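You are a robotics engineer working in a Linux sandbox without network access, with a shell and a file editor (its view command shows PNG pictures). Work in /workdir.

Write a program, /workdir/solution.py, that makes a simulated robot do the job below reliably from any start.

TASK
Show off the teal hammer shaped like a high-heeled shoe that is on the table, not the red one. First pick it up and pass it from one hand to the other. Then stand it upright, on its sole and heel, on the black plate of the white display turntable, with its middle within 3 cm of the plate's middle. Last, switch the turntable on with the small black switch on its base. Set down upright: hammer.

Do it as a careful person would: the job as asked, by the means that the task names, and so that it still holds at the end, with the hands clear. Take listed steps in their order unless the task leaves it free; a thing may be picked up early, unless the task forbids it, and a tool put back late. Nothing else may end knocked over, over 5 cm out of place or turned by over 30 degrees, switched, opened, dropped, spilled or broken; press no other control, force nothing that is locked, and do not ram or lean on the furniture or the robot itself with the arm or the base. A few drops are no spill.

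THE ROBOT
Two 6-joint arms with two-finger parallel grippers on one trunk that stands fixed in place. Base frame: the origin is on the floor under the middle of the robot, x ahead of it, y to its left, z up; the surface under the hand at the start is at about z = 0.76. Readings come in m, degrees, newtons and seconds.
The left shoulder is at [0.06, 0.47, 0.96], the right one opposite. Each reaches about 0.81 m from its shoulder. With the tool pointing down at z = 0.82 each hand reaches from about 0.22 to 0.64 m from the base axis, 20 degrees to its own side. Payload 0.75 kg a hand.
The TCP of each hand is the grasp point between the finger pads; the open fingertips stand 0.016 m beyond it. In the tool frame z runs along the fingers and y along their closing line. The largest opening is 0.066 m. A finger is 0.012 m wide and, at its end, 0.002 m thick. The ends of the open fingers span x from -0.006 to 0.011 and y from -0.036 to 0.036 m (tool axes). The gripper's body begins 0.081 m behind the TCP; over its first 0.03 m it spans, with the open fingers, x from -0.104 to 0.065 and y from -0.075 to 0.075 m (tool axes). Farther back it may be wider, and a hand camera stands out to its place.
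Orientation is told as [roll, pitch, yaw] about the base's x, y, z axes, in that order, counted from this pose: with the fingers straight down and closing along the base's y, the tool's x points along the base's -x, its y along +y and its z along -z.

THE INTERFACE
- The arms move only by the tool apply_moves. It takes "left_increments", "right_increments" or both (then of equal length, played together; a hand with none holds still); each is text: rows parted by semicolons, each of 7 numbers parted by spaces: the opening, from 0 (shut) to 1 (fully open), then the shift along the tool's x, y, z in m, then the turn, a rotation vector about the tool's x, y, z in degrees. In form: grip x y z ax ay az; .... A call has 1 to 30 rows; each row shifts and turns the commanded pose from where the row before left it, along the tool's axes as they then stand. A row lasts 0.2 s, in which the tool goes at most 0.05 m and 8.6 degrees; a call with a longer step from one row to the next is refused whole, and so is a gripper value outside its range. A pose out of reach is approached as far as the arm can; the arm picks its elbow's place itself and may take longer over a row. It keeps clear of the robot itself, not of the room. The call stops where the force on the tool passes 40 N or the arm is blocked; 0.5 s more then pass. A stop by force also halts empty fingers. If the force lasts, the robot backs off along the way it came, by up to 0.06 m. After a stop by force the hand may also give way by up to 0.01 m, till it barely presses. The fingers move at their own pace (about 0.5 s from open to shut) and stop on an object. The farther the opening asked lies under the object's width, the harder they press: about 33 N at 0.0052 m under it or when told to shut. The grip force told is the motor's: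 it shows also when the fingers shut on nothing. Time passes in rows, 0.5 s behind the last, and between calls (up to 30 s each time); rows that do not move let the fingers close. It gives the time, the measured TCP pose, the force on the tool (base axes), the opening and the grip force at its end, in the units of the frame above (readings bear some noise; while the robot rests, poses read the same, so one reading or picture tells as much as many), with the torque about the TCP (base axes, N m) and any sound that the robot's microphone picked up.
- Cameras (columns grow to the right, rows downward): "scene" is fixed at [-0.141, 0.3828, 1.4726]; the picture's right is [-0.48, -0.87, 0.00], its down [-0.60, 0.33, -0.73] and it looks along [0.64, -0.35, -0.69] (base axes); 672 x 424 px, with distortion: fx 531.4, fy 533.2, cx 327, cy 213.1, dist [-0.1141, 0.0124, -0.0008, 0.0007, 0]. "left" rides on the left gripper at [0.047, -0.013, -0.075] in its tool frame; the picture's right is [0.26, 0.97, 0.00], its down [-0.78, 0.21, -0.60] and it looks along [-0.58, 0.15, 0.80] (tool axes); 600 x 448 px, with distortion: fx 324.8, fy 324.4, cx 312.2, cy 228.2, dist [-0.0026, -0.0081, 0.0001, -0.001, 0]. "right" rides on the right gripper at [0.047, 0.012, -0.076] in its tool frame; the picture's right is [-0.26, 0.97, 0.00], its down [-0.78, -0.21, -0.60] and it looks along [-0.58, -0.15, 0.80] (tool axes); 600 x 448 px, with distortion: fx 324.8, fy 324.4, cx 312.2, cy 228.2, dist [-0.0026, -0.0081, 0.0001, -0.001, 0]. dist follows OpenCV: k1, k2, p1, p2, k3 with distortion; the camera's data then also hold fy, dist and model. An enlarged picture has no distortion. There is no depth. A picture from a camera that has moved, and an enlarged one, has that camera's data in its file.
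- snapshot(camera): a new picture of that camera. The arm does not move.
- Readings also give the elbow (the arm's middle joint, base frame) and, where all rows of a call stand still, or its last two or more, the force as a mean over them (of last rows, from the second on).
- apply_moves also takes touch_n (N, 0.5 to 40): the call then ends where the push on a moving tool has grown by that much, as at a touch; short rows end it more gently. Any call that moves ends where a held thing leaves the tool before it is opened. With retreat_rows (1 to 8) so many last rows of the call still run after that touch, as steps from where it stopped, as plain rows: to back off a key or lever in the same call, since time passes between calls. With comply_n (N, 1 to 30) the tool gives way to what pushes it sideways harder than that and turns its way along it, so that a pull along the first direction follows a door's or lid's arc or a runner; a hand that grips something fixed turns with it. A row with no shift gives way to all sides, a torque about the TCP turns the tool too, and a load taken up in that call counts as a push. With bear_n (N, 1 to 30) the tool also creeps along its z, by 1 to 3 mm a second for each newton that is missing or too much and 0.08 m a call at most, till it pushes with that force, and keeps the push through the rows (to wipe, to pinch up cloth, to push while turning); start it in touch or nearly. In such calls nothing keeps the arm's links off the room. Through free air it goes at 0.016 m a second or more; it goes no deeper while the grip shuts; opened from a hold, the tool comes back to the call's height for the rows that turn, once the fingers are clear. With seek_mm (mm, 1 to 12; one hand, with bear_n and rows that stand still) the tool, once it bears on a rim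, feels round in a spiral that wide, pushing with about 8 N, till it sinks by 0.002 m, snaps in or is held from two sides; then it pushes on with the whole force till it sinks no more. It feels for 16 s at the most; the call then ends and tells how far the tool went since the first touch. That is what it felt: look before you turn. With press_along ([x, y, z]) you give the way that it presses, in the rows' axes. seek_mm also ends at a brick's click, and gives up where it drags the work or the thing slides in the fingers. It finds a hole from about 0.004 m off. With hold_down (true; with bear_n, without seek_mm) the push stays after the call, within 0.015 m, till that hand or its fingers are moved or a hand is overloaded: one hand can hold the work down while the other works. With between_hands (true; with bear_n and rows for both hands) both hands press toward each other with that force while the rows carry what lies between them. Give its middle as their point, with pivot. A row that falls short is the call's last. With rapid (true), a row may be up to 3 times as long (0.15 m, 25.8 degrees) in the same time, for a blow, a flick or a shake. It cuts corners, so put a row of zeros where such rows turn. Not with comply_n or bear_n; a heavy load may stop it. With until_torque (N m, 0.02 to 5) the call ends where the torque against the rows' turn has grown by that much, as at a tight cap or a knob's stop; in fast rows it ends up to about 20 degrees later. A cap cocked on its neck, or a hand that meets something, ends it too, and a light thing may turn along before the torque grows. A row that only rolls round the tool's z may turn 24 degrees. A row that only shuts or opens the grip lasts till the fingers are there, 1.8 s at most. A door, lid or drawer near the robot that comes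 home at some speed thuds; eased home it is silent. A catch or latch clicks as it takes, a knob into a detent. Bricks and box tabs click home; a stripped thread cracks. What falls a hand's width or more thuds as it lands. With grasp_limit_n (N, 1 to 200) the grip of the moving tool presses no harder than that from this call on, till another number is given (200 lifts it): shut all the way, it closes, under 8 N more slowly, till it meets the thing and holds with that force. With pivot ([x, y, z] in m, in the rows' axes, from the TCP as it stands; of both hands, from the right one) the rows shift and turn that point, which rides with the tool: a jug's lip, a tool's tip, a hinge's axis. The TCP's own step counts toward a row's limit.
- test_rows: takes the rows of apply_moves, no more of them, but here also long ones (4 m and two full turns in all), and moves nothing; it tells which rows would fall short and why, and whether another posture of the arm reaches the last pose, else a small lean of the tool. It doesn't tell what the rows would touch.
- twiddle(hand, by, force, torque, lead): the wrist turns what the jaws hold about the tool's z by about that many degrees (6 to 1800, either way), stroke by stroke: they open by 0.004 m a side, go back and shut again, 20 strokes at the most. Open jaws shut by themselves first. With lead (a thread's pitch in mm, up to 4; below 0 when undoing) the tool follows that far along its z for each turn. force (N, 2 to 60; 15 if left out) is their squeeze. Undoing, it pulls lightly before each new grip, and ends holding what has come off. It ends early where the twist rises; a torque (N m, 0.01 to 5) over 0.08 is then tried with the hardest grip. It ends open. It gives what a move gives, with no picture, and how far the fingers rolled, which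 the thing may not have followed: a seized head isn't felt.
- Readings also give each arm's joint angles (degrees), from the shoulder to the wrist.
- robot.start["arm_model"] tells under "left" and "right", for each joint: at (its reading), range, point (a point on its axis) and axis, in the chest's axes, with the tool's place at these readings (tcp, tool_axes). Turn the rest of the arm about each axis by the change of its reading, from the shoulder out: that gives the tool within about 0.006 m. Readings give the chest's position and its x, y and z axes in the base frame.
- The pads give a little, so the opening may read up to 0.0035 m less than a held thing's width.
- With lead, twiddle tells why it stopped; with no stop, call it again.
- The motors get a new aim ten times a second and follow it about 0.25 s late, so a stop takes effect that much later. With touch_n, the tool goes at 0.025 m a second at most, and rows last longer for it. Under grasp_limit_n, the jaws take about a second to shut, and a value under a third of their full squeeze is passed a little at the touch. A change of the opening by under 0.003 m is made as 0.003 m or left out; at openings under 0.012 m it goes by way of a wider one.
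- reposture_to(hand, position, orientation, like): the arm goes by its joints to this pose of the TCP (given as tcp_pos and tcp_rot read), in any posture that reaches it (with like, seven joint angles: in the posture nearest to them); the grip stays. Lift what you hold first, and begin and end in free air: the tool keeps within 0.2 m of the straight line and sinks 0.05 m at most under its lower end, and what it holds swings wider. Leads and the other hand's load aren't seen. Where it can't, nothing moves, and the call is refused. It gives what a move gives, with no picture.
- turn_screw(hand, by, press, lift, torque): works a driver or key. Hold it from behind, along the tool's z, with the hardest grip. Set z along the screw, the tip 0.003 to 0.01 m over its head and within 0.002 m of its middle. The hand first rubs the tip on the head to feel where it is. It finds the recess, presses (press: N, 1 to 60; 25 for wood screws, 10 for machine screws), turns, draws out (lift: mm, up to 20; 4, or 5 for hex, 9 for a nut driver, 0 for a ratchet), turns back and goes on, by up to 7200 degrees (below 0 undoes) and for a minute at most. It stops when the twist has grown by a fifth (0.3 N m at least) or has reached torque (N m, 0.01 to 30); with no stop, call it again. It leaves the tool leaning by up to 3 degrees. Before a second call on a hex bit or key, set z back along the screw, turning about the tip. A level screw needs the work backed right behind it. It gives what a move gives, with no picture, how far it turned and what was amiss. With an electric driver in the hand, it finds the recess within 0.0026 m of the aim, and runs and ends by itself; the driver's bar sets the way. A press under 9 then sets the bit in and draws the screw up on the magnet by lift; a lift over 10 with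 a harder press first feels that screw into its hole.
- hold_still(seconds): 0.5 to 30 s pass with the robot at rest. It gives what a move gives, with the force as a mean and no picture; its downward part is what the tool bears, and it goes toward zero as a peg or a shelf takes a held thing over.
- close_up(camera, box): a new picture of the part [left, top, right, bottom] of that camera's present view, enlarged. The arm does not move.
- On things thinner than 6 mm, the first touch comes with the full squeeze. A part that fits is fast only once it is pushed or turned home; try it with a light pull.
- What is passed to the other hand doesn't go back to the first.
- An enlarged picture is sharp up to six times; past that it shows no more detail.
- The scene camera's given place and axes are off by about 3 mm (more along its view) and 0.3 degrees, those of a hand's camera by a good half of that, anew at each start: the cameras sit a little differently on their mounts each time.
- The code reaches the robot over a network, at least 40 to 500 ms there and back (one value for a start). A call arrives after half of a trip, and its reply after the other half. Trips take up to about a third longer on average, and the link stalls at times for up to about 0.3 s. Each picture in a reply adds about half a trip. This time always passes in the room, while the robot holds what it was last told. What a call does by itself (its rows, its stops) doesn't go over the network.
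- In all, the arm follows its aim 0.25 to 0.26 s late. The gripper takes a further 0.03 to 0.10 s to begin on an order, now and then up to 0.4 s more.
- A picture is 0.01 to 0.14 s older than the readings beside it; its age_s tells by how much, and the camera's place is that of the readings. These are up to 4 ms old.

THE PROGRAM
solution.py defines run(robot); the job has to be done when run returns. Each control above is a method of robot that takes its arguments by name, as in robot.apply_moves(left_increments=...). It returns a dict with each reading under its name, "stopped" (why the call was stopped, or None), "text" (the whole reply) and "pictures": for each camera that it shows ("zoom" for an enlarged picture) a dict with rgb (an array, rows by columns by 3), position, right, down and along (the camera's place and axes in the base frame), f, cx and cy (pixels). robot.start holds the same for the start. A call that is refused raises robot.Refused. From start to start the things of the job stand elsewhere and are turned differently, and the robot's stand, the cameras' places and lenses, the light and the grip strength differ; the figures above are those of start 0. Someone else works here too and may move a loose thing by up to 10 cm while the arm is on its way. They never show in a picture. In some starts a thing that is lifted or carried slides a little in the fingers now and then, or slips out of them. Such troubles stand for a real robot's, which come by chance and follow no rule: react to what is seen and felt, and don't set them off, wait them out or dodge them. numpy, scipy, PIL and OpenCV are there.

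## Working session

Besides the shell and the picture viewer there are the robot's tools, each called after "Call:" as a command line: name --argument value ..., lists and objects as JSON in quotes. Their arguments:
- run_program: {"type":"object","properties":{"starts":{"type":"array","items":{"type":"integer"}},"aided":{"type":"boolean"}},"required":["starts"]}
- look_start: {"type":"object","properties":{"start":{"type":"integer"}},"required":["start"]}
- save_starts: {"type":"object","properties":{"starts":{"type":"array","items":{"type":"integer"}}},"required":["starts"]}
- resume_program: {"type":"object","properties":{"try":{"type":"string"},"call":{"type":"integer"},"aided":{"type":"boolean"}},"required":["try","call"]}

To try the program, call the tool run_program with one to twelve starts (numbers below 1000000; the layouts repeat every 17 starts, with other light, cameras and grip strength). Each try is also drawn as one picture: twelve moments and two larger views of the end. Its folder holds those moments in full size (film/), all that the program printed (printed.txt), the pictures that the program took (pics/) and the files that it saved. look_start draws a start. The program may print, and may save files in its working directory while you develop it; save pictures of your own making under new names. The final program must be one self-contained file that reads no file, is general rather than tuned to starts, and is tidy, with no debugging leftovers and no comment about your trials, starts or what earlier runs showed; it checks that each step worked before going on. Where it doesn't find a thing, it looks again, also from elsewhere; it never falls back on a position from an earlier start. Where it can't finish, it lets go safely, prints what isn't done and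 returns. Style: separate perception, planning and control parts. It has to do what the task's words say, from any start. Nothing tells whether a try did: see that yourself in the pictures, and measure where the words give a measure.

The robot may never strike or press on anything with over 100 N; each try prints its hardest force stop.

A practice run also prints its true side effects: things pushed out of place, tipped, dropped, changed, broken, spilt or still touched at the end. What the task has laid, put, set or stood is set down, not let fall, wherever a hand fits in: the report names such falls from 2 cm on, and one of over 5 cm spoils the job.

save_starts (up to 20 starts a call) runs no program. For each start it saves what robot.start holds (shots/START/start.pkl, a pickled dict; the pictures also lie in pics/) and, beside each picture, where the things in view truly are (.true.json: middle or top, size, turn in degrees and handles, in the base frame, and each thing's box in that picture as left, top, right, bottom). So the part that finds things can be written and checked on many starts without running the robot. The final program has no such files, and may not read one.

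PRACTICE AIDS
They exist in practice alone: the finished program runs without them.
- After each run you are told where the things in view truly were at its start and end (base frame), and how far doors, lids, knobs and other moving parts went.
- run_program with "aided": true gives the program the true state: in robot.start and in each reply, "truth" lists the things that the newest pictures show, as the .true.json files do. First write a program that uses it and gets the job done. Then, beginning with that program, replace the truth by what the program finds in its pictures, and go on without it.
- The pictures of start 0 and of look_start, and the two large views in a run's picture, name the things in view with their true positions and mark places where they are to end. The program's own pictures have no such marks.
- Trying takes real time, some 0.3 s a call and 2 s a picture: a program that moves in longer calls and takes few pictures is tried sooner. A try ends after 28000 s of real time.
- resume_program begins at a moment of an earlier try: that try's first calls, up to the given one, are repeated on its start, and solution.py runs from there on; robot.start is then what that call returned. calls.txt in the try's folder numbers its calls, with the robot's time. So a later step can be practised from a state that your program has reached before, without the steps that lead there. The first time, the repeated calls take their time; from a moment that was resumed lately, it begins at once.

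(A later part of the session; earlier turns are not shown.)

```bash
cd /workdir && sed -n 520,960p solution.py
```

```text
        spot = view.point_at(view.locate(guess[:3, 3]), TABLE_HEIGHT)
        if spot is not None:
            scored += [slide(TURNTABLE, pose(spot, (0, 0, yaw)), view, pixel_span(view, spot, 0.008))
                       for yaw in range(0, 360, 10)]
    return best(align(TURNTABLE, guess, [view], LEVEL) for guess in leading(scored, 3))


def patches(view, colour):
    """Middles of the patches of a colour that could be part of a shoe on the table, the largest first."""
    _, _, stats, middles = cv2.connectedComponentsWithStats((view.shades[..., colour - BLACK] > 0.4).astype(np.uint8))
    found = []
    for area, middle in sorted(zip(stats[1:, cv2.CC_STAT_AREA], middles[1:]), key=lambda entry: -entry[0]):
        point = view.point_at(middle, TABLE_HEIGHT + 0.03)
        if point is not None and 0.15 < point[0] < 0.72 and abs(point[1]) < 0.7:
            if 0.007 < np.sqrt(area) / pixel_span(view, point, 1.0) < 0.07:
                found.append(middle)
    return found


def guess_shoe(view, turntable, rests, mesh, colour):
    """Scored poses of rest, on the table or on the plate, that put toe or heel on a patch of its colour."""
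    scored = []
    for middle, rest, part, raised in product(patches(view, colour)[:3], rests, TOE_AND_HEEL, (False, True)):
        spot = view.point_at(middle, turntable[2, 3] + raised * PLATE_HEIGHT + apply(rest, part)[2])
        for yaw in range(0, 360, 15) if spot is not None else ():
            guess = pose(turn=(0, 0, yaw)) @ rest
            guess = shifted(guess, spot - apply(guess, part))
            distance = flat_distance(apply(guess, mesh.middle), turntable[:3, 3])
            if distance < PLATE_RADIUS + 0.02 if raised else distance > PLATE_RADIUS:
                score, slid = slide(mesh, guess, view, pixel_span(view, spot, 0.018))
                spot_seen = view.point_at(view.locate(apply(slid, part)), spot[2])
                if spot_seen is not None:
                    scored.append((score, shifted(guess, spot_seen - spot)))
    return scored


def fit_shoe(view, guess, leeway):
    """Fit a guess, bring its lowest point back to the ground along the line of sight, and fit it again."""
    first = align(SHOE, guess, [view], leeway).pose
    sight = apply(first, SHOE.middle) - view.pose[:3, 3]
    return align(SHOE, shifted(first, sight * (lowest(guess) - lowest(first)) / sight[2]), [view], leeway)


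def runs_through(shoe, turntable):
    x, y, z = apply(inverse(turntable) @ shoe, SHOE.vertices).T
    return np.any(np.maximum(np.hypot(x, y) - PLATE_RADIUS, z - PLATE_HEIGHT) < -0.012)


def search_shoe(view, turntable):
    """Best fit of the teal shoe: standing, else lying flat, else propped up on something."""
    fit, scored = NO_FIT, []
    for rests, leeway, count in ((UPRIGHT, LEVEL, 3), (FALLEN, LEVEL, 5), (PROPPED, ANYHOW, 12)):
        scored += guess_shoe(view, turntable, rests, SHOE, TEAL)
        rivals = [fit_shoe(view, guess, leeway) for guess in leading(scored, count)]
        rival = best(rival for rival in rivals if not runs_through(rival.pose, turntable))
        if rival.merit > fit.merit + 0.05:
            fit = rival
        if fit.match > 0.85:
            break
    return fit


def search_red_shoe(view, turntable):
    guesses = leading(guess_shoe(view, turntable, UPRIGHT, RED_SHOE, RED), 8)
    return best(align(RED_SHOE, guess, [view], LEVEL) for guess in guesses)


def track(mesh, guesses, views, leeway):
    """Fit a thing that is near one of the guesses, which are first slid across the first view."""
    radius = min(110.0, pixel_span(views[0], apply(guesses[0], mesh.middle), 3 * np.max(leeway.shift)))
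    slid = [(slide(mesh, guess, views[0], radius), guess) for guess in guesses]
    starts = [(guesses[0], guesses[0]), *leading([(score, (guess, start)) for (score, start), guess in slid], 3)]
    return best(align(mesh, guess, views, leeway, NEAR_REACHES, start) for guess, start in starts)


class Eyes:
    """Takes pictures and tells where the things are in them."""

    def __init__(self, robot, arms):
        self.robot, self.arms = robot, arms
        self.overview = View(robot.start["pictures"]["scene"])
        self.lens_offsets = {arm.side: self.lens_offset(arm) for arm in arms}

    def lens_offset(self, arm):
        """How far a hand's camera sits from its given place, told by where it sees its own fingers."""
        view = View(self.robot.start["pictures"][arm.side])
        fit = align(finger_mesh(arm.opening), arm.reading, [view], Leeway(0.004, 0.1), NEAR_REACHES)
        offset = -(inverse(arm.reading) @ fit.pose)[:3, 3]
        return offset if fit.match > 0.4 and np.linalg.norm(offset) < 0.009 else np.zeros(3)

    def view(self, picture, carrier=None, shoe=None):
        """A picture from the scene camera or a carrying arm's, with the arms and perhaps the shoe in the way."""
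        screens = [arm.parts()[:2] if arm is carrier else arm.parts() for arm in self.arms]
        screens = np.concatenate(screens if shoe is None else [*screens, apply(shoe, SHOE_PARTS)])
        if carrier is None:
            return View(picture, screens=screens)
        return View(picture, carrier.pose @ pose(self.lens_offsets[carrier.side]) @ inverse(carrier.reading), screens)

    def picture(self, camera):
        return self.robot.snapshot(camera=camera)["pictures"][camera]

    def enlarged(self, point, radius=0.12):
        size = self.overview.size
        half = size / size[1] * min(pixel_span(self.overview, point, radius), size[1] / 2 - 1)
        middle = np.clip(self.overview.locate(point), half, size - half)
        box = [int(value) for value in (*(middle - half), *(middle + half))]
        return self.robot.close_up(camera="scene", box=box)["pictures"]["zoom"]

    def from_hand(self, arm):
        return self.view(self.picture(arm.side), arm)

    def close_up(self, point, shoe=None):
        return self.view(self.enlarged(point), shoe=shoe)

    def misses(self, turntable, shoe):
        """Whether the scene camera has the turntable's place in sight and doesn't see it there."""
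        view = self.close_up(apply(turntable, TURNTABLE.middle), shoe)
        line = outline(TURNTABLE, inverse(view.pose) @ turntable, view)
        if line is None or line.shown < 0.3:
            return False
        fit = align(TURNTABLE, turntable, [view], LEVEL)
        return not (fit.passes(TRACKED) and close(turntable, fit.pose, 0.006, 5))

    def find(self, mesh, search, near=None):
        """Look where a thing last was, then over the whole table, then through the hands' cameras."""
        if near is not None:
            fit = search(self.close_up(apply(near, mesh.middle)))
            if fit.match > 0.8 and fit.shown > 0.7:
                return fit.pose
        fit = search(self.view(self.picture("scene")))
        if fit.match > 0.45:
            closer = search(self.close_up(apply(fit.pose, mesh.middle)))
            fit = closer if closer.passes(FOUND) else fit
        for arm in self.arms:
            if not fit.passes(FOUND):
                fit = search(self.from_hand(arm))
        return fit.pose if fit.passes(FOUND) else None

    def plate_turns(self, turntable):
        """Whether anything on the plate changes between two pictures while the robot rests."""
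        spots = np.mgrid[-0.07:0.07:0.0015, -0.07:0.07:0.0015].reshape(2, -1).T
        spots = apply(turntable, np.insert(spots[np.hypot(*spots.T) < 0.07], 2, PLATE_HEIGHT, 1))
        brightness = []
        for wait in (0.5, 1.0):
            self.robot.hold_still(seconds=wait)
            view = self.close_up(turntable[:3, 3] + PLATE_HEIGHT * UP)
            column, row = np.clip(view.locate(spots), 0, view.size - 1).astype(int).T
            brightness.append(cv2.GaussianBlur(view.rgb.max(-1).astype(np.float32), (0, 0), 1.5)[row, column])
        change = brightness[1] - brightness[0]
        return np.sum(np.abs(change - np.median(change)) > 25) >= 4


# ======================================================================================
# Planning
# ======================================================================================

POINTING_DOWN = np.diag([-1.0, 1.0, -1.0])
WIDE, NARROW, SHUT = 0.066, 0.032, 0.0015       # openings of the fingers


class Kinematics:
    """Closed-form model of one arm with its elbow up.

    The joints are waist, shoulder, elbow, forearm roll, wrist bend and wrist roll. The usable ranges
    keep away from the stops, from the stretched arm and from the straight wrist.
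    """
    USABLE = np.array([(-150, 150), (-80, 76), (18, 160), (-165, 165), (12, 122), (-168, 168)])

    def __init__(self, start, side):
        model = start["arm_model"][side]
        points = np.array(model["point"]) @ np.array(start["chest axes"]) + start["chest position"]
        self.shoulder = points[1]
        self.upper = np.linalg.norm(points[3] - points[1])
        self.fore = np.linalg.norm(points[5] - points[3])
        self.hand = np.linalg.norm(np.array(model["tcp"]) - model["point"][5])

    def links(self, waist, lean, bow):
        """Elbow, wrist and the forearm's axes."""
        upper, fore = Rotation.from_euler("ZY", [(waist, lean), (waist, lean + bow)], degrees=True).as_matrix()
        elbow = self.shoulder + self.upper * upper[:, 2]
        return elbow, elbow + self.fore * fore[:, 2], fore

    def tool(self, joints):
        _, wrist, fore = self.links(*joints[:3])
        axes = fore @ Rotation.from_euler("ZYZ", joints[3:], degrees=True).as_matrix()
        return pose(wrist + self.hand * axes[:, 2], axes)

    def joints(self, tool):
        """Joint angles for a pose of the tool; out of reach, those of the arm stretched towards it."""
        reach = tool[:3, 3] - self.hand * tool[:3, 2] - self.shoulder
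        span = np.linalg.norm(reach)
        inner, bow = np.degrees(np.arccos(np.clip([
            (self.upper ** 2 + span ** 2 - self.fore ** 2) / (2 * self.upper * span),
            (span ** 2 - self.upper ** 2 - self.fore ** 2) / (2 * self.upper * self.fore)], -1, 1)))
        arm = heading(reach), angle_between(reach, UP) - inner, bow
        local = self.links(*arm)[2].T @ tool[:3, :3]
        return np.array([*arm, heading(local[:, 2]), angle_between(local[:, 2], UP), heading(local[2] * [-1, 1, 1])])

    def margin(self, joints):
        return min(np.min(joints - self.USABLE[:, 0]), np.min(self.USABLE[:, 1] - joints))

    def parts(self, tool, opening):
        """The hand's convex parts, then the forearm and the upper arm, in the room."""
        elbow, wrist, _ = self.links(*self.joints(tool)[:3])
        return np.concatenate([apply(tool, hand_parts(opening)),
                               [beam(elbow, wrist, 0.035), beam(self.shoulder, elbow, 0.04)]])


def tool_pose(position, azimuth=0.0, tilt=0.0, roll=0.0):
    """The tool pointing down, then tilted so that it points towards the azimuth."""
    axes = Rotation.from_euler("ZYZ", [azimuth, -tilt, roll], degrees=True).as_matrix() @ POINTING_DOWN
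    return pose(position, axes)


def backed(tool, distance):
    return tool @ pose((0, 0, -distance))


@dataclass
class Grasp:
    """A hold on the shoe: the tool in the shoe's frame, and the opening to come and go with."""
    tool: np.ndarray
    opening: float
    cost: float = 0.0


FINGER_MIDDLE, FINGER_TIP = 0.0035, 0.0162


def grasp_at(point, depth, angles, opening, cost, pitch=0):
    """The fingers' middle line through a point of the shoe, with the TCP a depth beyond it."""
    tool = turned(tool_pose(point, *angles), (0, pitch, 0), point)
    return Grasp(tool @ pose((-FINGER_MIDDLE, 0, depth)), opening, cost)


def held_by(tool):
    """The grasp of a tool that holds the shoe; fingers under the arch have less room to open."""
    return Grasp(tool, WIDE if abs(tool[1, 1]) > 0.7 else NARROW)


BY_THE_ARCH = [grasp_at((-0.030, 0, 0.047), 0.008, (0, tilt, roll), opening, (tilt + 30) / 40 + cost + roll / 360)
               for tilt in (-30, -22, -10, 0) for opening, cost in ((WIDE, 0), (0.046, 0.3)) for roll in (0, 180)]
BY_THE_SEAT = [grasp_at((-0.068, 0, 0.066), 0.007, (0, tilt, 0), WIDE, abs(tilt - 36) / 60)
               for tilt in (36, 30, 42, 48, 58, 70)]
BY_THE_SOLE = [grasp_at((-0.021, 0, 0.0366), depth, angles, NARROW, cost, pitch=-45)
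               for depth, cost in ((-0.009, 0.2), (-0.019, 1.6))
               for angles in product((90, -90), (52, 60, 72, 90), (0, 180))]
BY_THE_HEEL = [grasp_at((-0.069, 0, 0.024), depth, angles, NARROW, cost)
               for depth, cost in ((-0.009, 0.6), (-0.013, 1.6))
               for angles in product((97.5, -97.5), (90, 125), (0, 180))]
GRASPS = BY_THE_ARCH + BY_THE_SEAT + BY_THE_SOLE + BY_THE_HEEL

STAND_OFF = 0.08        # from where a hand closes in along its fingers
CLEARANCE = 0.04        # at which the shoe is carried over the plate
TOWARDS_TOE = 0.013     # the shoe's middle from the plate's, so that the heel stands well inside the rim


def viewpoint(tool):
    """From where a hand first looks at what it is to take: farther back, and over to its camera's side."""
    return tool @ pose((0.025, 0, -STAND_OFF))


@dataclass
class Plan:
    """A pose for the shoe, and the grasp by which a hand takes it there, if one does."""
    ease: float
    shoe: np.ndarray
    taker: Grasp = None


def by_ease(plans):
    """The plans that can be carried out, the easiest first."""
    return sorted((plan for plan in plans if plan.ease > 0), key=lambda plan: -plan.ease)


def straight(a, b, step=0.02, turn=5.0):
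    distance, angle = difference(a, b)
    count = int(max(1, np.ceil(distance / step), np.ceil(angle / turn)))
    return [blend(a, b, k / count) for k in range(1, count + 1)]


class Planner:
    """Chooses grasps, places and routes that the arms reach with room to spare.

    Ease is 1 where there is room enough in the joints and around the hand, and 0 where there is none.
    """

    def __init__(self, kinematics, eye):
        self.kinematics, self.eye = kinematics, eye
        self.turntable = self.red_shoe = self.first_place = None
        self.prospects = {}

    def posts(self, shoe=None):
        """The things on the table as upright cylinders: rows of x, y, radius and top."""
        rows = [(*self.turntable[:2, 3], 0.078, self.turntable[2, 3] + PLATE_HEIGHT),
                (*apply(self.turntable, (0.092, 0, 0))[:2], 0.037, self.turntable[2, 3] + 0.028)]
        for thing, radius in ((self.red_shoe, 0.04), (shoe, 0.04)):
            if thing is not None:
                top = apply(thing, SHOE.vertices)[:, 2].max()
                rows += [(*apply(thing, (x, 0, 0.03))[:2], radius, top) for x in (-0.06, -0.02, 0.02, 0.06)]
        return np.array(rows)

    def gap_to_room(self, points, posts):
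        x, y, z = points.reshape(-1, 3).T
        to_posts = np.maximum(np.hypot(x - posts[:, :1], y - posts[:, 1:2]) - posts[:, 2:3], z - posts[:, 3:])
        to_own_stand = np.maximum(x - 0.175, z - 0.84)
        return min(to_posts.min(), z.min() - self.turntable[2, 3], to_own_stand.min())

    def gap(self, parts, posts):
        """Room around an arm; more is asked for the parts that lie far from the fingertips."""
        points = edge_points(parts)
        return min(self.gap_to_room(points[:2], posts) - 0.002, self.gap_to_room(points[2:], posts) - 0.008,
                   gap_to_parts(parts[6:7], points[2:5]))

    def reach(self, side, tools):
        kinematics = self.kinematics[side]
        return min(1.0, *(kinematics.margin(kinematics.joints(tool)) / 20 for tool in tools))

    def ease(self, side, shoe, grasp):
        """Of taking the shoe from a pose or leaving it there."""
        tool = shoe @ grasp.tool
        reach = self.reach(side, (tool, backed(tool, STAND_OFF), viewpoint(tool), shifted(tool, CLEARANCE * UP)))
        if reach <= 0:
            return reach
        return min(reach, self.gap(self.kinematics[side].parts(tool, grasp.opening), self.posts()) / 0.012)

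    def places(self, side, rests):
        """Where a hand may set the shoe down: the right one on the plate, the left one on the table."""
        yaws = [pose(turn=(0, 0, yaw)) for yaw in range(0, 360, 10)]
        if side == "right":
            top = pose(self.turntable[:3, 3] + PLATE_HEIGHT * UP)
            return [top @ yaw @ pose((TOWARDS_TOE, 0, 0)) @ rest for yaw in yaws for rest in rests]
        x, y = self.first_place
        spots = [(x, y), ((x + self.posts()[1, 0]) / 2, max(y, self.turntable[1, 3] + 0.22))]
        places = [pose((*spot, self.turntable[2, 3])) @ yaw @ rest for spot in spots for yaw in yaws for rest in rests]
        return [place for place in places if self.gap_to_room(apply(place, SHOE.vertices) + 0.02 * UP, self.posts()) > 0.018]

    def plan_pass(self, giver):
        """Where the left hand offers the shoe, over the plate if it can, and how the right one takes it."""
        plans = []
        for taker in BY_THE_SEAT:
            between = gap_between(apply(giver.tool, hand_parts(0.024)), apply(taker.tool, hand_parts(0.045)))
            if between < 0.004:
                continue
            for stand in self.places("right", UPRIGHT):
                setting = self.ease("right", stand, taker)
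                for nearer, pitch in product((0, 0.04, 0.08), (0, -15, 15, -30, 30)) if setting > 0 else ():
                    offer = shifted(stand, (-nearer, 0, 0)) @ pose(turn=(0, pitch, 0))
                    offer = shifted(offer, (stand[2, 3] + CLEARANCE - lowest(offer)) * UP)
                    left, right = offer @ giver.tool, offer @ taker.tool
                    ease = min(setting, between / 0.009, self.reach("left", (left, backed(left, STAND_OFF))),
                               self.reach("right", (right, viewpoint(right))))
                    plans.append(Plan(ease * np.exp(-taker.cost - nearer * 10 - abs(pitch) / 30), offer, taker))
        for plan in by_ease(plans)[:20]:
            left = self.kinematics["left"].parts(plan.shoe @ giver.tool, WIDE)
            right = self.kinematics["right"].parts(plan.shoe @ plan.taker.tool, WIDE)
            if min(gap_between(left, right), self.gap(left, self.posts()), self.gap(right, self.posts())) > 0:
                return plan
        return None

    def plan_put(self, side, grasp, place, now):
        turn = 0.0 if now is None else difference(now, place)[1]
        return Plan(self.ease(side, place, grasp) * np.exp(-turn / 120), place)

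    def plan_carry(self, side, grasp, detours, now=None):
        """What to do with the held shoe so as to finish after this many changes of grip."""
        if side == "left" and detours == 0:
            return self.plan_pass(grasp)
        for rests in (UPRIGHT, LEANING, ON_ITS_SIDE if detours else []):
            plans = [self.plan_put(side, grasp, place, now) for place in self.places(side, rests)]
            for plan in by_ease(plans):
                if detours == 0 or self.plan_pick(side, plan.shoe, detours - 1, least=0.15) is not None:
                    return plan
        return None

    def prospect(self, side, grasp, detours):
        """From 0 to 1: how surely a grasp leads on."""
        key = side, grasp.tool.tobytes(), grasp.opening, detours, self.turntable.tobytes()
        if key not in self.prospects:
            plan = self.plan_carry(side, grasp, detours)
            self.prospects[key] = 0.0 if plan is None else min(1.0, plan.ease / 0.4)
        return self.prospects[key]

    def plan_pick(self, side, shoe, detours, least=0.0):
        """The easiest grasp of the shoe that leads on."""
        plans = [Plan(self.ease(side, shoe, grasp) * np.exp(-grasp.cost), shoe, grasp) for grasp in GRASPS]
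        choice = None
        for plan in by_ease(plans):
            if plan.ease > least:
                plan.ease *= self.prospect(side, plan.taker, detours)
            if plan.ease > least:
                choice, least = plan, plan.ease
        return choice

    def plan_unload(self, side, tool, held):
        """A free place on the table, near the hand, for the shoe as it now hangs."""
        shoe = tool @ held
        sunk = shifted(shoe, (self.turntable[2, 3] - lowest(shoe)) * UP)
        outwards = 1 if side == "left" else -1
        places = [shifted(sunk, (back, outwards * aside, 0))
                  for aside in (0, 0.07, 0.14, 0.21, 0.28) for back in (0, -0.07, -0.14)]

        def ease(place):
            gap = self.gap_to_room(apply(place, SHOE.vertices) + 0.02 * UP, self.posts())
            return min(self.reach(side, [place @ inverse(held)]), gap / 0.018)

        return max(places, key=ease)

    def plan_press(self, shoe, on):
        """The side and the tool's pose with its shut fingertips on the raised half of the rocker."""
        spot = apply(self.turntable, (0.095, 0.009 if on else -0.009, 0.0275))
        inwards = heading(-self.turntable[:3, 0])
        options = []
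        for side, tilt, swing in product(self.kinematics, (25, 15, 35), (0, -25, 25)):
            tool = tool_pose(spot, inwards + swing, tilt) @ pose((-FINGER_MIDDLE, 0, -FINGER_TIP))
            gap = self.gap(self.kinematics[side].parts(shifted(tool, 0.02 * UP), 0.0), self.posts(shoe))
            ease = min(self.reach(side, (tool, backed(tool, STAND_OFF))), gap / 0.012)
            options.append((ease * np.exp(-abs(tilt - 25) / 30 - abs(swing) / 50), side, tool))
        ease, side, tool = max(options, key=lambda option: option[0])
        return (side, tool) if ease > 0 else None

    def lookouts(self, side):
        """Poses high over the table in front of an arm's shoulder."""
        shoulder = self.kinematics[side].shoulder
        return [tool_pose(shoulder + (ahead, -np.sign(shoulder[1]) * inwards, 0.08))
                for ahead, inwards in ((0.22, 0.17), (0.26, 0.0), (0.24, -0.14), (0.34, 0.24), (0.17, 0.3))]

    def plan_parking(self, side, now, shoe):
        """A pose that hides as little of the things from the scene camera as may be; None where the present one will do."""
        things = [apply(self.turntable, TURNTABLE.vertices[::4]), apply(self.turntable, (0, 0, 0.11))[None]]
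        sights = np.concatenate(things if shoe is None else [*things, apply(shoe, SHOE.vertices[::6])]) - self.eye

        def hides(tool):
            return screened(planes(self.kinematics[side].parts(tool, WIDE) - self.eye), sights, 0.015).sum()

        spots = self.lookouts(side)[:3]
        spot = min(spots, key=hides)
        there = any(difference(now, other)[0] < 0.04 and hides(other) <= hides(spot) for other in spots)
        return None if there else spot

    def plan_route(self, side, start, goal, opening, held, shoe, other_arm):
```

```bash
cd /workdir && sed -n 960,1400p solution.py
```

```text
    def plan_route(self, side, start, goal, opening, held, shoe, other_arm):
        """Poses from start to goal, by the joints, rising first and sinking last where that gives more room."""
        kinematics, posts = self.kinematics[side], self.posts(shoe)

        def room(tool):
            parts = kinematics.parts(tool, opening)
            gaps = [self.gap(parts, posts), gap_between(parts, other_arm) - 0.01]
            if held is not None:
                load = apply(tool @ held, SHOE.vertices)
                gaps += [self.gap_to_room(load, posts), gap_to_parts(other_arm, load)]
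            return min(gaps)

        wanted = min(0.025, room(start), room(goal)) - 0.002
        routes = []
        for rise, sink in sorted(product((0, 0.05, 0.11), repeat=2), key=sum):
            first, last = shifted(start, rise * UP), shifted(goal, sink * UP)
            a, b = kinematics.joints(first), kinematics.joints(last)
            if (rise and kinematics.margin(a) < -6) or (sink and kinematics.margin(b) < -6):
                continue
            count = int(np.max(np.abs(b - a) / [3, 3, 4, 6, 6, 6])) + 1
            route = [*straight(start, first), *(kinematics.tool(a + (b - a) * k / count) for k in range(1, count + 1)),
                     *straight(last, goal)]
            routes.append((min(map(room, route)), route))
            if routes[-1][0] >= wanted:
                return route
        least, route = max(routes, key=lambda entry: entry[0])
        return route if least > 0.004 else None


# ======================================================================================
# Control
# ======================================================================================

class Trouble(Exception):
    """A step didn't go as planned."""


class Calibration:
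    """Why a hand is not where it is read: offsets of the six joints, of the scene, and of the tool on the wrist."""
    SPREAD = np.array([0.8, 0.6, 0.7, 2.0, 2.0, 2.5] + [0.005] * 3 + [0.002] * 3 + [0.7] * 3)

    def __init__(self, kinematics, offsets=np.zeros(15)):
        self.kinematics, self.offsets = kinematics, offsets
        self.of_joints, self.of_scene, self.of_tool = offsets[:6], offsets[6:9], pose(offsets[9:12], offsets[12:])

    def true_pose(self, joints):
        return shifted(self.kinematics.tool(joints + self.of_joints), self.of_scene) @ self.of_tool

    def joints_for(self, true):
        return self.kinematics.joints(shifted(true @ inverse(self.of_tool), -self.of_scene)) - self.of_joints

    def explaining(self, joints, true):
        """The most likely change of the offsets that puts the hand at a true pose."""
        def miss(offsets):
            tool = Calibration(self.kinematics, offsets).true_pose(joints)
            return np.concatenate([tool[:3, 3] - true[:3, 3], turn_between(true, tool)])

        offsets = self.offsets
        for _ in range(3):
            slopes = np.array([miss(offsets + 0.01 * step) - miss(offsets) for step in np.diag(self.SPREAD)]).T / 0.01
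            offsets = offsets - self.SPREAD * (np.linalg.pinv(slopes) @ miss(offsets))
        return Calibration(self.kinematics, offsets)


class Arm:
    """One arm with its gripper. Poses are true ones: the readings, corrected by what the cameras saw."""
    # A joint that turns round only starts to follow once its aim has gone this much farther.
    SLACK = np.array([0.2, 1.4, 0.65, 0.3, 0.45, 0.3])

    def __init__(self, robot, side):
        self.robot, self.side = robot, side
        self.kinematics = Kinematics(robot.start, side)
        self.calibration = Calibration(self.kinematics)
        self.grip = WIDE
        self.held = None        # the shoe's pose in the tool's frame
        self.other = None
        self.lead = np.zeros(6)
        self.read(robot.start)

    def read(self, reply):
        axes = Rotation.from_euler("xyz", reply[f"{self.side}_tcp_rot"], degrees=True).as_matrix() @ POINTING_DOWN
        self.reading = pose(reply[f"{self.side}_tcp_pos"], axes)
        self.joints = self.kinematics.joints(self.reading)
        self.opening = reply[f"{self.side}_opening"]

    @property
    def pose(self):
        return self.calibration.true_pose(self.joints)

    def parts(self):
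        return self.kinematics.parts(self.pose, self.opening)

    def correct(self, believed, true):
        """Shift the belief about the hand so that a thing comes to lie at its true pose, if that is credible."""
        tool = true @ inverse(believed) @ self.pose
        credible = close(self.reading, tool, 0.035, 15)
        if credible:
            self.calibration = self.calibration.explaining(self.joints, tool)
        return credible

    def aims(self, route):
        """The poses to command, from the present one on: each joint is led the way it turns."""
        joints = [self.joints, *map(self.calibration.joints_for, route)]
        aims = [self.kinematics.tool(self.joints + self.lead * self.SLACK)]
        for last, coming in zip(joints, joints[1:]):
            self.lead = np.clip(self.lead + (coming - last) / 0.25, -0.5, 0.5)
            aims.append(self.kinematics.tool(coming + self.lead * self.SLACK))
        return aims

    def send(self, rows):
        try:
            reply = self.robot.apply_moves(**{f"{self.side}_increments": "; ".join(rows)})
        except self.robot.Refused as refusal:
            raise Trouble(f"a move of the {self.side} arm was refused: {refusal}") from refusal
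        self.read(reply)
        self.other.read(reply)
        for arm in (self, self.other):
            if arm.held is not None and arm.opening < SHUT:
                arm.held = None
                raise Trouble(f"the shoe has left the {arm.side} hand")
        if reply["stopped"]:
            raise Trouble(f"the {self.side} arm was stopped: {reply['stopped']}")

    def follow(self, route):
        """Go through poses, one a row, or more rows where the step is long."""
        first, *aims = self.aims(route)
        stops = [first]
        for aim in aims:
            stops += straight(stops[-1], aim, *((0.04, 7.5) if self.held is None else (0.028, 6.0)))
        steps = [inverse(a) @ b for a, b in zip(stops, stops[1:])]
        rows = [(self.grip / WIDE, *step[:3, 3], *turn_between(np.eye(4), step)) for step in steps]
        rows = [" ".join(f"{value:.5f}" for value in row) for row in rows]
        for first in range(0, len(rows), 30):
            self.send(rows[first:first + 30])

    def settle(self, goal, tolerance):
        """Go straight to a pose, and make up for what the joints' friction holds back."""
        for attempt in range(8):
            distance, angle = difference(self.pose, goal)
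            if distance < tolerance and angle < 2.0:
                return
            self.follow(straight(self.pose, goal, 0.02 if attempt == 0 else 0.01))
        if difference(self.pose, goal)[0] > 0.005 + tolerance:
            raise Trouble(f"the {self.side} hand doesn't get to its aim")

    def back_off(self, distance=STAND_OFF):
        self.follow(straight(self.pose, backed(self.pose, distance)))

    def set_grip(self, opening):
        if opening > 0:
            self.held = None
        if opening != self.grip:
            self.grip = opening
            self.follow([self.pose] * 2)

    def lower_till_it_bears(self, expected):
        """Sink by small steps till the hand no longer follows."""
        start, sent = self.pose[2, 3], 0.0
        for step in [expected + 0.004] + [0.004] * 6:
            before = self.pose[2, 3]
            self.follow(straight(self.pose, shifted(self.pose, -step * UP), 0.003))
            sent += step
            if step - (before - self.pose[2, 3]) > 0.0025 and sent - (start - self.pose[2, 3]) > 0.004:
                return
        raise Trouble("the shoe meets no ground")


class Job:
    """The steps of the job, each chosen from what the hands hold and what the cameras see."""

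    def __init__(self, robot):
        self.left, self.right = self.arms = Arm(robot, "left"), Arm(robot, "right")
        self.left.other, self.right.other = self.right, self.left
        self.eyes = Eyes(robot, self.arms)
        self.planner = Planner({arm.side: arm.kinematics for arm in self.arms}, self.eyes.overview.pose[:3, 3])
        self.shoe = None
        self.passed = self.set_down = self.shown = self.running = False

    @property
    def holder(self):
        return next((arm for arm in (self.right, self.left) if arm.held is not None), None)

    @property
    def done(self):
        return self.shown and self.running

    # ---- looking ----

    def find(self, name, mesh, search, near):
        """Find a thing; where it isn't seen, move the empty hands and look again."""
        for lookouts in ((), *zip(self.planner.lookouts("left"), self.planner.lookouts("right"))):
            for arm, lookout in zip(self.arms, lookouts):
                if arm.held is None:
                    self.travel(arm, lookout)
            found = self.eyes.find(mesh, search, near)
            if found is not None:
                return found
        raise Trouble(f"the {name} is nowhere to be seen")

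    def find_turntable(self):
        """Find the turntable anew unless it stands where it did; tell whether it does."""
        known, arm = self.planner.turntable, self.holder
        if known is not None and not self.eyes.misses(known, self.shoe if arm is None else arm.pose @ arm.held):
            return True
        self.planner.turntable = self.find("turntable", TURNTABLE, search_turntable, known)
        return known is not None and close(known, self.planner.turntable, 0.008, 6)

    def find_shoe(self):
        turntable = self.planner.turntable
        self.shoe = self.find("teal shoe", SHOE, lambda view: search_shoe(view, turntable), self.shoe)
        if self.planner.first_place is None:
            self.planner.first_place = self.shoe[:2, 3]
        top = turntable[:3, 3] + PLATE_HEIGHT * UP
        self.shown = (self.passed and self.set_down and angle_between(self.shoe[:3, 2], UP) < 8
                      and abs(self.shoe[2, 3] - top[2]) < 0.01 and flat_distance(self.shoe[:3, 3], top) < 0.025)

    def find_red_shoe(self):
        self.sight(self.right, TURNTABLE, self.planner.turntable)
        views = self.eyes.overview, self.eyes.from_hand(self.right)
        fit = best(search_red_shoe(view, self.planner.turntable) for view in views)
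        self.planner.red_shoe = fit.pose if fit.passes(FOUND) else None

    def sight(self, arm, mesh, known, view=None, doubt=1.0):
        """Correct the belief about a hand by its view of a thing; tell whether the thing was where it is known."""
        fit = track(mesh, [known], [view or self.eyes.from_hand(arm)], Leeway(0.015 * doubt, 5 * doubt, arm.pose))
        return fit.passes(TRACKED) and arm.correct(fit.pose, known)

    def check_hold(self, arm):
        """See how the shoe lies in the fingers, between which it may have slid or swung."""
        tool = arm.pose
        guesses = [turned(shifted(tool @ arm.held, -sunk * UP), swung * tool[:3, 1], tool[:3, 3])
                   for sunk in (0, 0.012, 0.024) for swung in sorted(range(-60, 61, 15), key=abs)]
        fit = track(SHOE, guesses, [self.eyes.from_hand(arm)], Leeway((0.008, 0.003, 0.008), (3, 8, 3), tool))
        if fit.passes(TRACKED):
            arm.held = inverse(tool) @ fit.pose

    def watch(self, arm):
        """Correct the belief about a hand by seeing the shoe in it from outside."""
        shoe, watcher, views = arm.pose @ arm.held, arm.other, []
        if flat_distance(watcher.pose[:3, 3], self.planner.turntable[:3, 3]) < 0.15:
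            picture = self.eyes.picture(watcher.side)
            if self.sight(watcher, TURNTABLE, self.planner.turntable, self.eyes.view(picture, watcher, shoe)):
                views.append(self.eyes.view(picture, watcher))
        views.append(self.eyes.close_up(apply(shoe, SHOE.middle)))
        fit = track(SHOE, [shoe], views, Leeway(0.01, 4, arm.pose))
        if fit.passes(TRACKED):
            arm.correct(shoe, fit.pose)

    # ---- moving ----

    def travel(self, arm, goal):
        other = arm.other
        shoe = None if arm.held is not None else self.shoe if other.held is None else other.pose @ other.held
        route = self.planner.plan_route(arm.side, arm.pose, goal, arm.opening, arm.held, shoe, other.parts())
        if route is None:
            raise Trouble(f"there is no free way for the {arm.side} arm")
        arm.follow(route)

    def park(self, arm):
        """Take an empty hand up, away from the things and out of the scene camera's sight of them."""
        if arm.pose[2, 3] < TABLE_HEIGHT + 0.1:
            arm.back_off()
        spot = self.planner.plan_parking(arm.side, arm.pose, self.shoe)
        if spot is not None:
            self.travel(arm, spot)

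    def close_on(self, arm, grasp):
        """Go to the shoe, close in by the hand's camera, shut the fingers and check that they hold it."""
        goal = self.shoe @ grasp.tool
        arm.set_grip(grasp.opening)
        self.travel(arm, viewpoint(goal))
        stages = viewpoint(goal), backed(goal, 0.05), backed(goal, 0.025), goal
        try:
            for stage, tolerance, doubt in zip(stages, (0.012, 0.005, 0.003, 0.002), (1.3, 0.6, 0.3, 0.2)):
                arm.settle(stage, tolerance)
                if not self.sight(arm, SHOE, self.shoe, doubt=doubt):
                    raise Trouble("the shoe isn't seen where it was")
            arm.settle(goal, 0.0025)
            arm.set_grip(0.0)
            if not SHUT < arm.opening < 0.04:
                raise Trouble(f"the {arm.side} hand missed the shoe")
        except Trouble:
            arm.set_grip(grasp.opening)
            arm.back_off(max(0.0, STAND_OFF - difference(arm.pose, goal)[0]))
            arm.calibration = Calibration(arm.kinematics, arm.calibration.offsets / 2)
            raise
        arm.held = inverse(arm.pose) @ self.shoe

    def pick(self, arm, grasp):
        self.set_down = False
        self.close_on(arm, grasp)
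        self.check_hold(arm)
        rise = self.planner.turntable[2, 3] + PLATE_HEIGHT + CLEARANCE - lowest(self.shoe)
        arm.follow(straight(arm.pose, shifted(arm.pose, (rise + 0.01) * UP), 0.015))

    def bring(self, arm, shoe):
        """Carry the shoe to a pose in the air; tell whether it still lies in the fingers as it did."""
        held = arm.held
        self.travel(arm, shoe @ inverse(held))
        self.check_hold(arm)
        return close(held, arm.held, 0.01, 6)

    def pass_over(self, plan):
        left, right = self.arms
        if not (self.bring(left, plan.shoe) and self.find_turntable()):
            return
        self.watch(left)
        left.settle(plan.shoe @ inverse(left.held), 0.006)
        self.shoe = left.pose @ left.held
        self.close_on(right, plan.taker)
        left.set_grip(WIDE)
        self.passed = True
        left.back_off()

    def put(self, arm, place, opening):
        """Set the shoe down, checking on the way that it and the turntable are as the plan has them."""
        if not self.bring(arm, shifted(place, CLEARANCE * UP)):
            return
        self.watch(arm)
        arm.settle(shifted(place, 0.018 * UP) @ inverse(arm.held), 0.004)
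        if not self.find_turntable():
            return
        self.check_hold(arm)
        self.watch(arm)
        arm.settle(shifted(place, 0.006 * UP) @ inverse(arm.held), 0.003)
        arm.lower_till_it_bears(0.006)
        self.shoe, self.set_down = place, True
        arm.set_grip(opening)
        arm.back_off()

    def flip_switch(self, on):
        """Press the rocker with shut fingers, a little deeper each time, till the plate does as it should."""
        for depth in (0.008, 0.012, 0.016):
            press = self.planner.plan_press(self.shoe, on)
            if press is None:
                raise Trouble("the switch is out of reach")
            side, tool = press
            arm = self.left if side == "left" else self.right
            self.park(arm.other)
            arm.set_grip(0.0)
            above = shifted(tool, 0.005 * UP)
            self.travel(arm, backed(above, STAND_OFF))
            for distance, tolerance, doubt in ((0.06, 0.008, 1), (0.03, 0.004, 0.6), (0.01, 0.003, 0.4)):
                arm.settle(backed(above, distance), tolerance)
                if not self.sight(arm, TURNTABLE, self.planner.turntable, doubt=doubt):
                    raise Trouble("the turntable isn't seen where it was")
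            arm.settle(above, 0.002)
            bottom = shifted(arm.pose, (tool[2, 3] - depth - arm.pose[2, 3]) * UP)
            clear = shifted(arm.pose, 0.015 * UP)
            arm.follow([*straight(arm.pose, bottom, 0.005), bottom, bottom, clear, backed(clear, STAND_OFF)])
            self.park(arm)
            self.running = self.eyes.plate_turns(self.planner.turntable)
            if self.running == on:
                return
        raise Trouble("the switch doesn't give")

    # ---- deciding ----

    def carry_on(self, arm):
        """Bring the held shoe one step nearer to the plate."""
        self.check_hold(arm)
        grasp = held_by(inverse(arm.held))
        for detours in range(3):
            plan = self.planner.plan_carry(arm.side, grasp, detours, arm.pose @ arm.held)
            if plan is not None:
                return self.pass_over(plan) if plan.taker else self.put(arm, plan.shoe, grasp.opening)
        raise Trouble(f"the {arm.side} hand can't bring the shoe anywhere")

    def fetch(self):
        """Pick the shoe up: with the left hand before the pass, and only with the right one after it."""
        arm = self.right if self.passed else self.left
        for detours in range(3):
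            plan = self.planner.plan_pick(arm.side, self.shoe, detours)
            if plan is not None:
                self.park(arm.other)
                return self.pick(arm, plan.taker)
        self.set_down = True
        raise Trouble(f"the {arm.side} hand can't take the shoe as it lies")

    def survey(self):
        """With both hands empty: see where the things are and whether the plate turns."""
        if self.shoe is None:
            self.find_turntable()
            self.find_red_shoe()
        else:
            for arm in sorted(self.arms, key=lambda arm: -arm.pose[2, 3]):
                self.park(arm)
            self.find_turntable()
            self.running = self.eyes.plate_turns(self.planner.turntable)
        self.find_shoe()

    def advance(self):
        """Take the next step."""
        if self.holder is not None:
            return self.carry_on(self.holder)
        self.survey()
        if self.shown != self.running:
            self.flip_switch(on=self.shown)
            self.find_turntable()
            self.find_shoe()
        elif not self.shown:
            self.fetch()

    def give_up(self):
        """Put down what is held, take the hands away and tell what is left to do."""
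        arm = self.holder
        with suppress(Trouble):
            if arm is not None:
                place = self.planner.plan_unload(arm.side, arm.pose, arm.held)
                self.travel(arm, shifted(place, CLEARANCE * UP) @ inverse(arm.held))
                arm.lower_till_it_bears(CLEARANCE)
                self.shoe = place
                arm.set_grip(held_by(inverse(arm.held)).opening)
        for arm in self.arms:
            with suppress(Trouble):
                if arm.held is None and self.planner.turntable is not None:
                    self.park(arm)
        steps = {"passing the shoe from hand to hand": self.passed, "standing it on the plate": self.shown,
                 "switching the turntable on": self.done}
        print("Not done:", ", ".join(step for step, done in steps.items() if not done) + ".")


MOST_STEPS, MOST_TROUBLES = 60, 20


def run(robot):
    job = Job(robot)
    troubles = 0
    for _ in range(MOST_STEPS):
        try:
            job.advance()
        except Trouble as trouble:
            print(f"Trouble: {trouble}.")
            troubles += 1
        if job.done:
            print("The shoe has been passed and stands on the turning plate.")
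            return
        if troubles == MOST_TROUBLES:
            break
    job.give_up()
```

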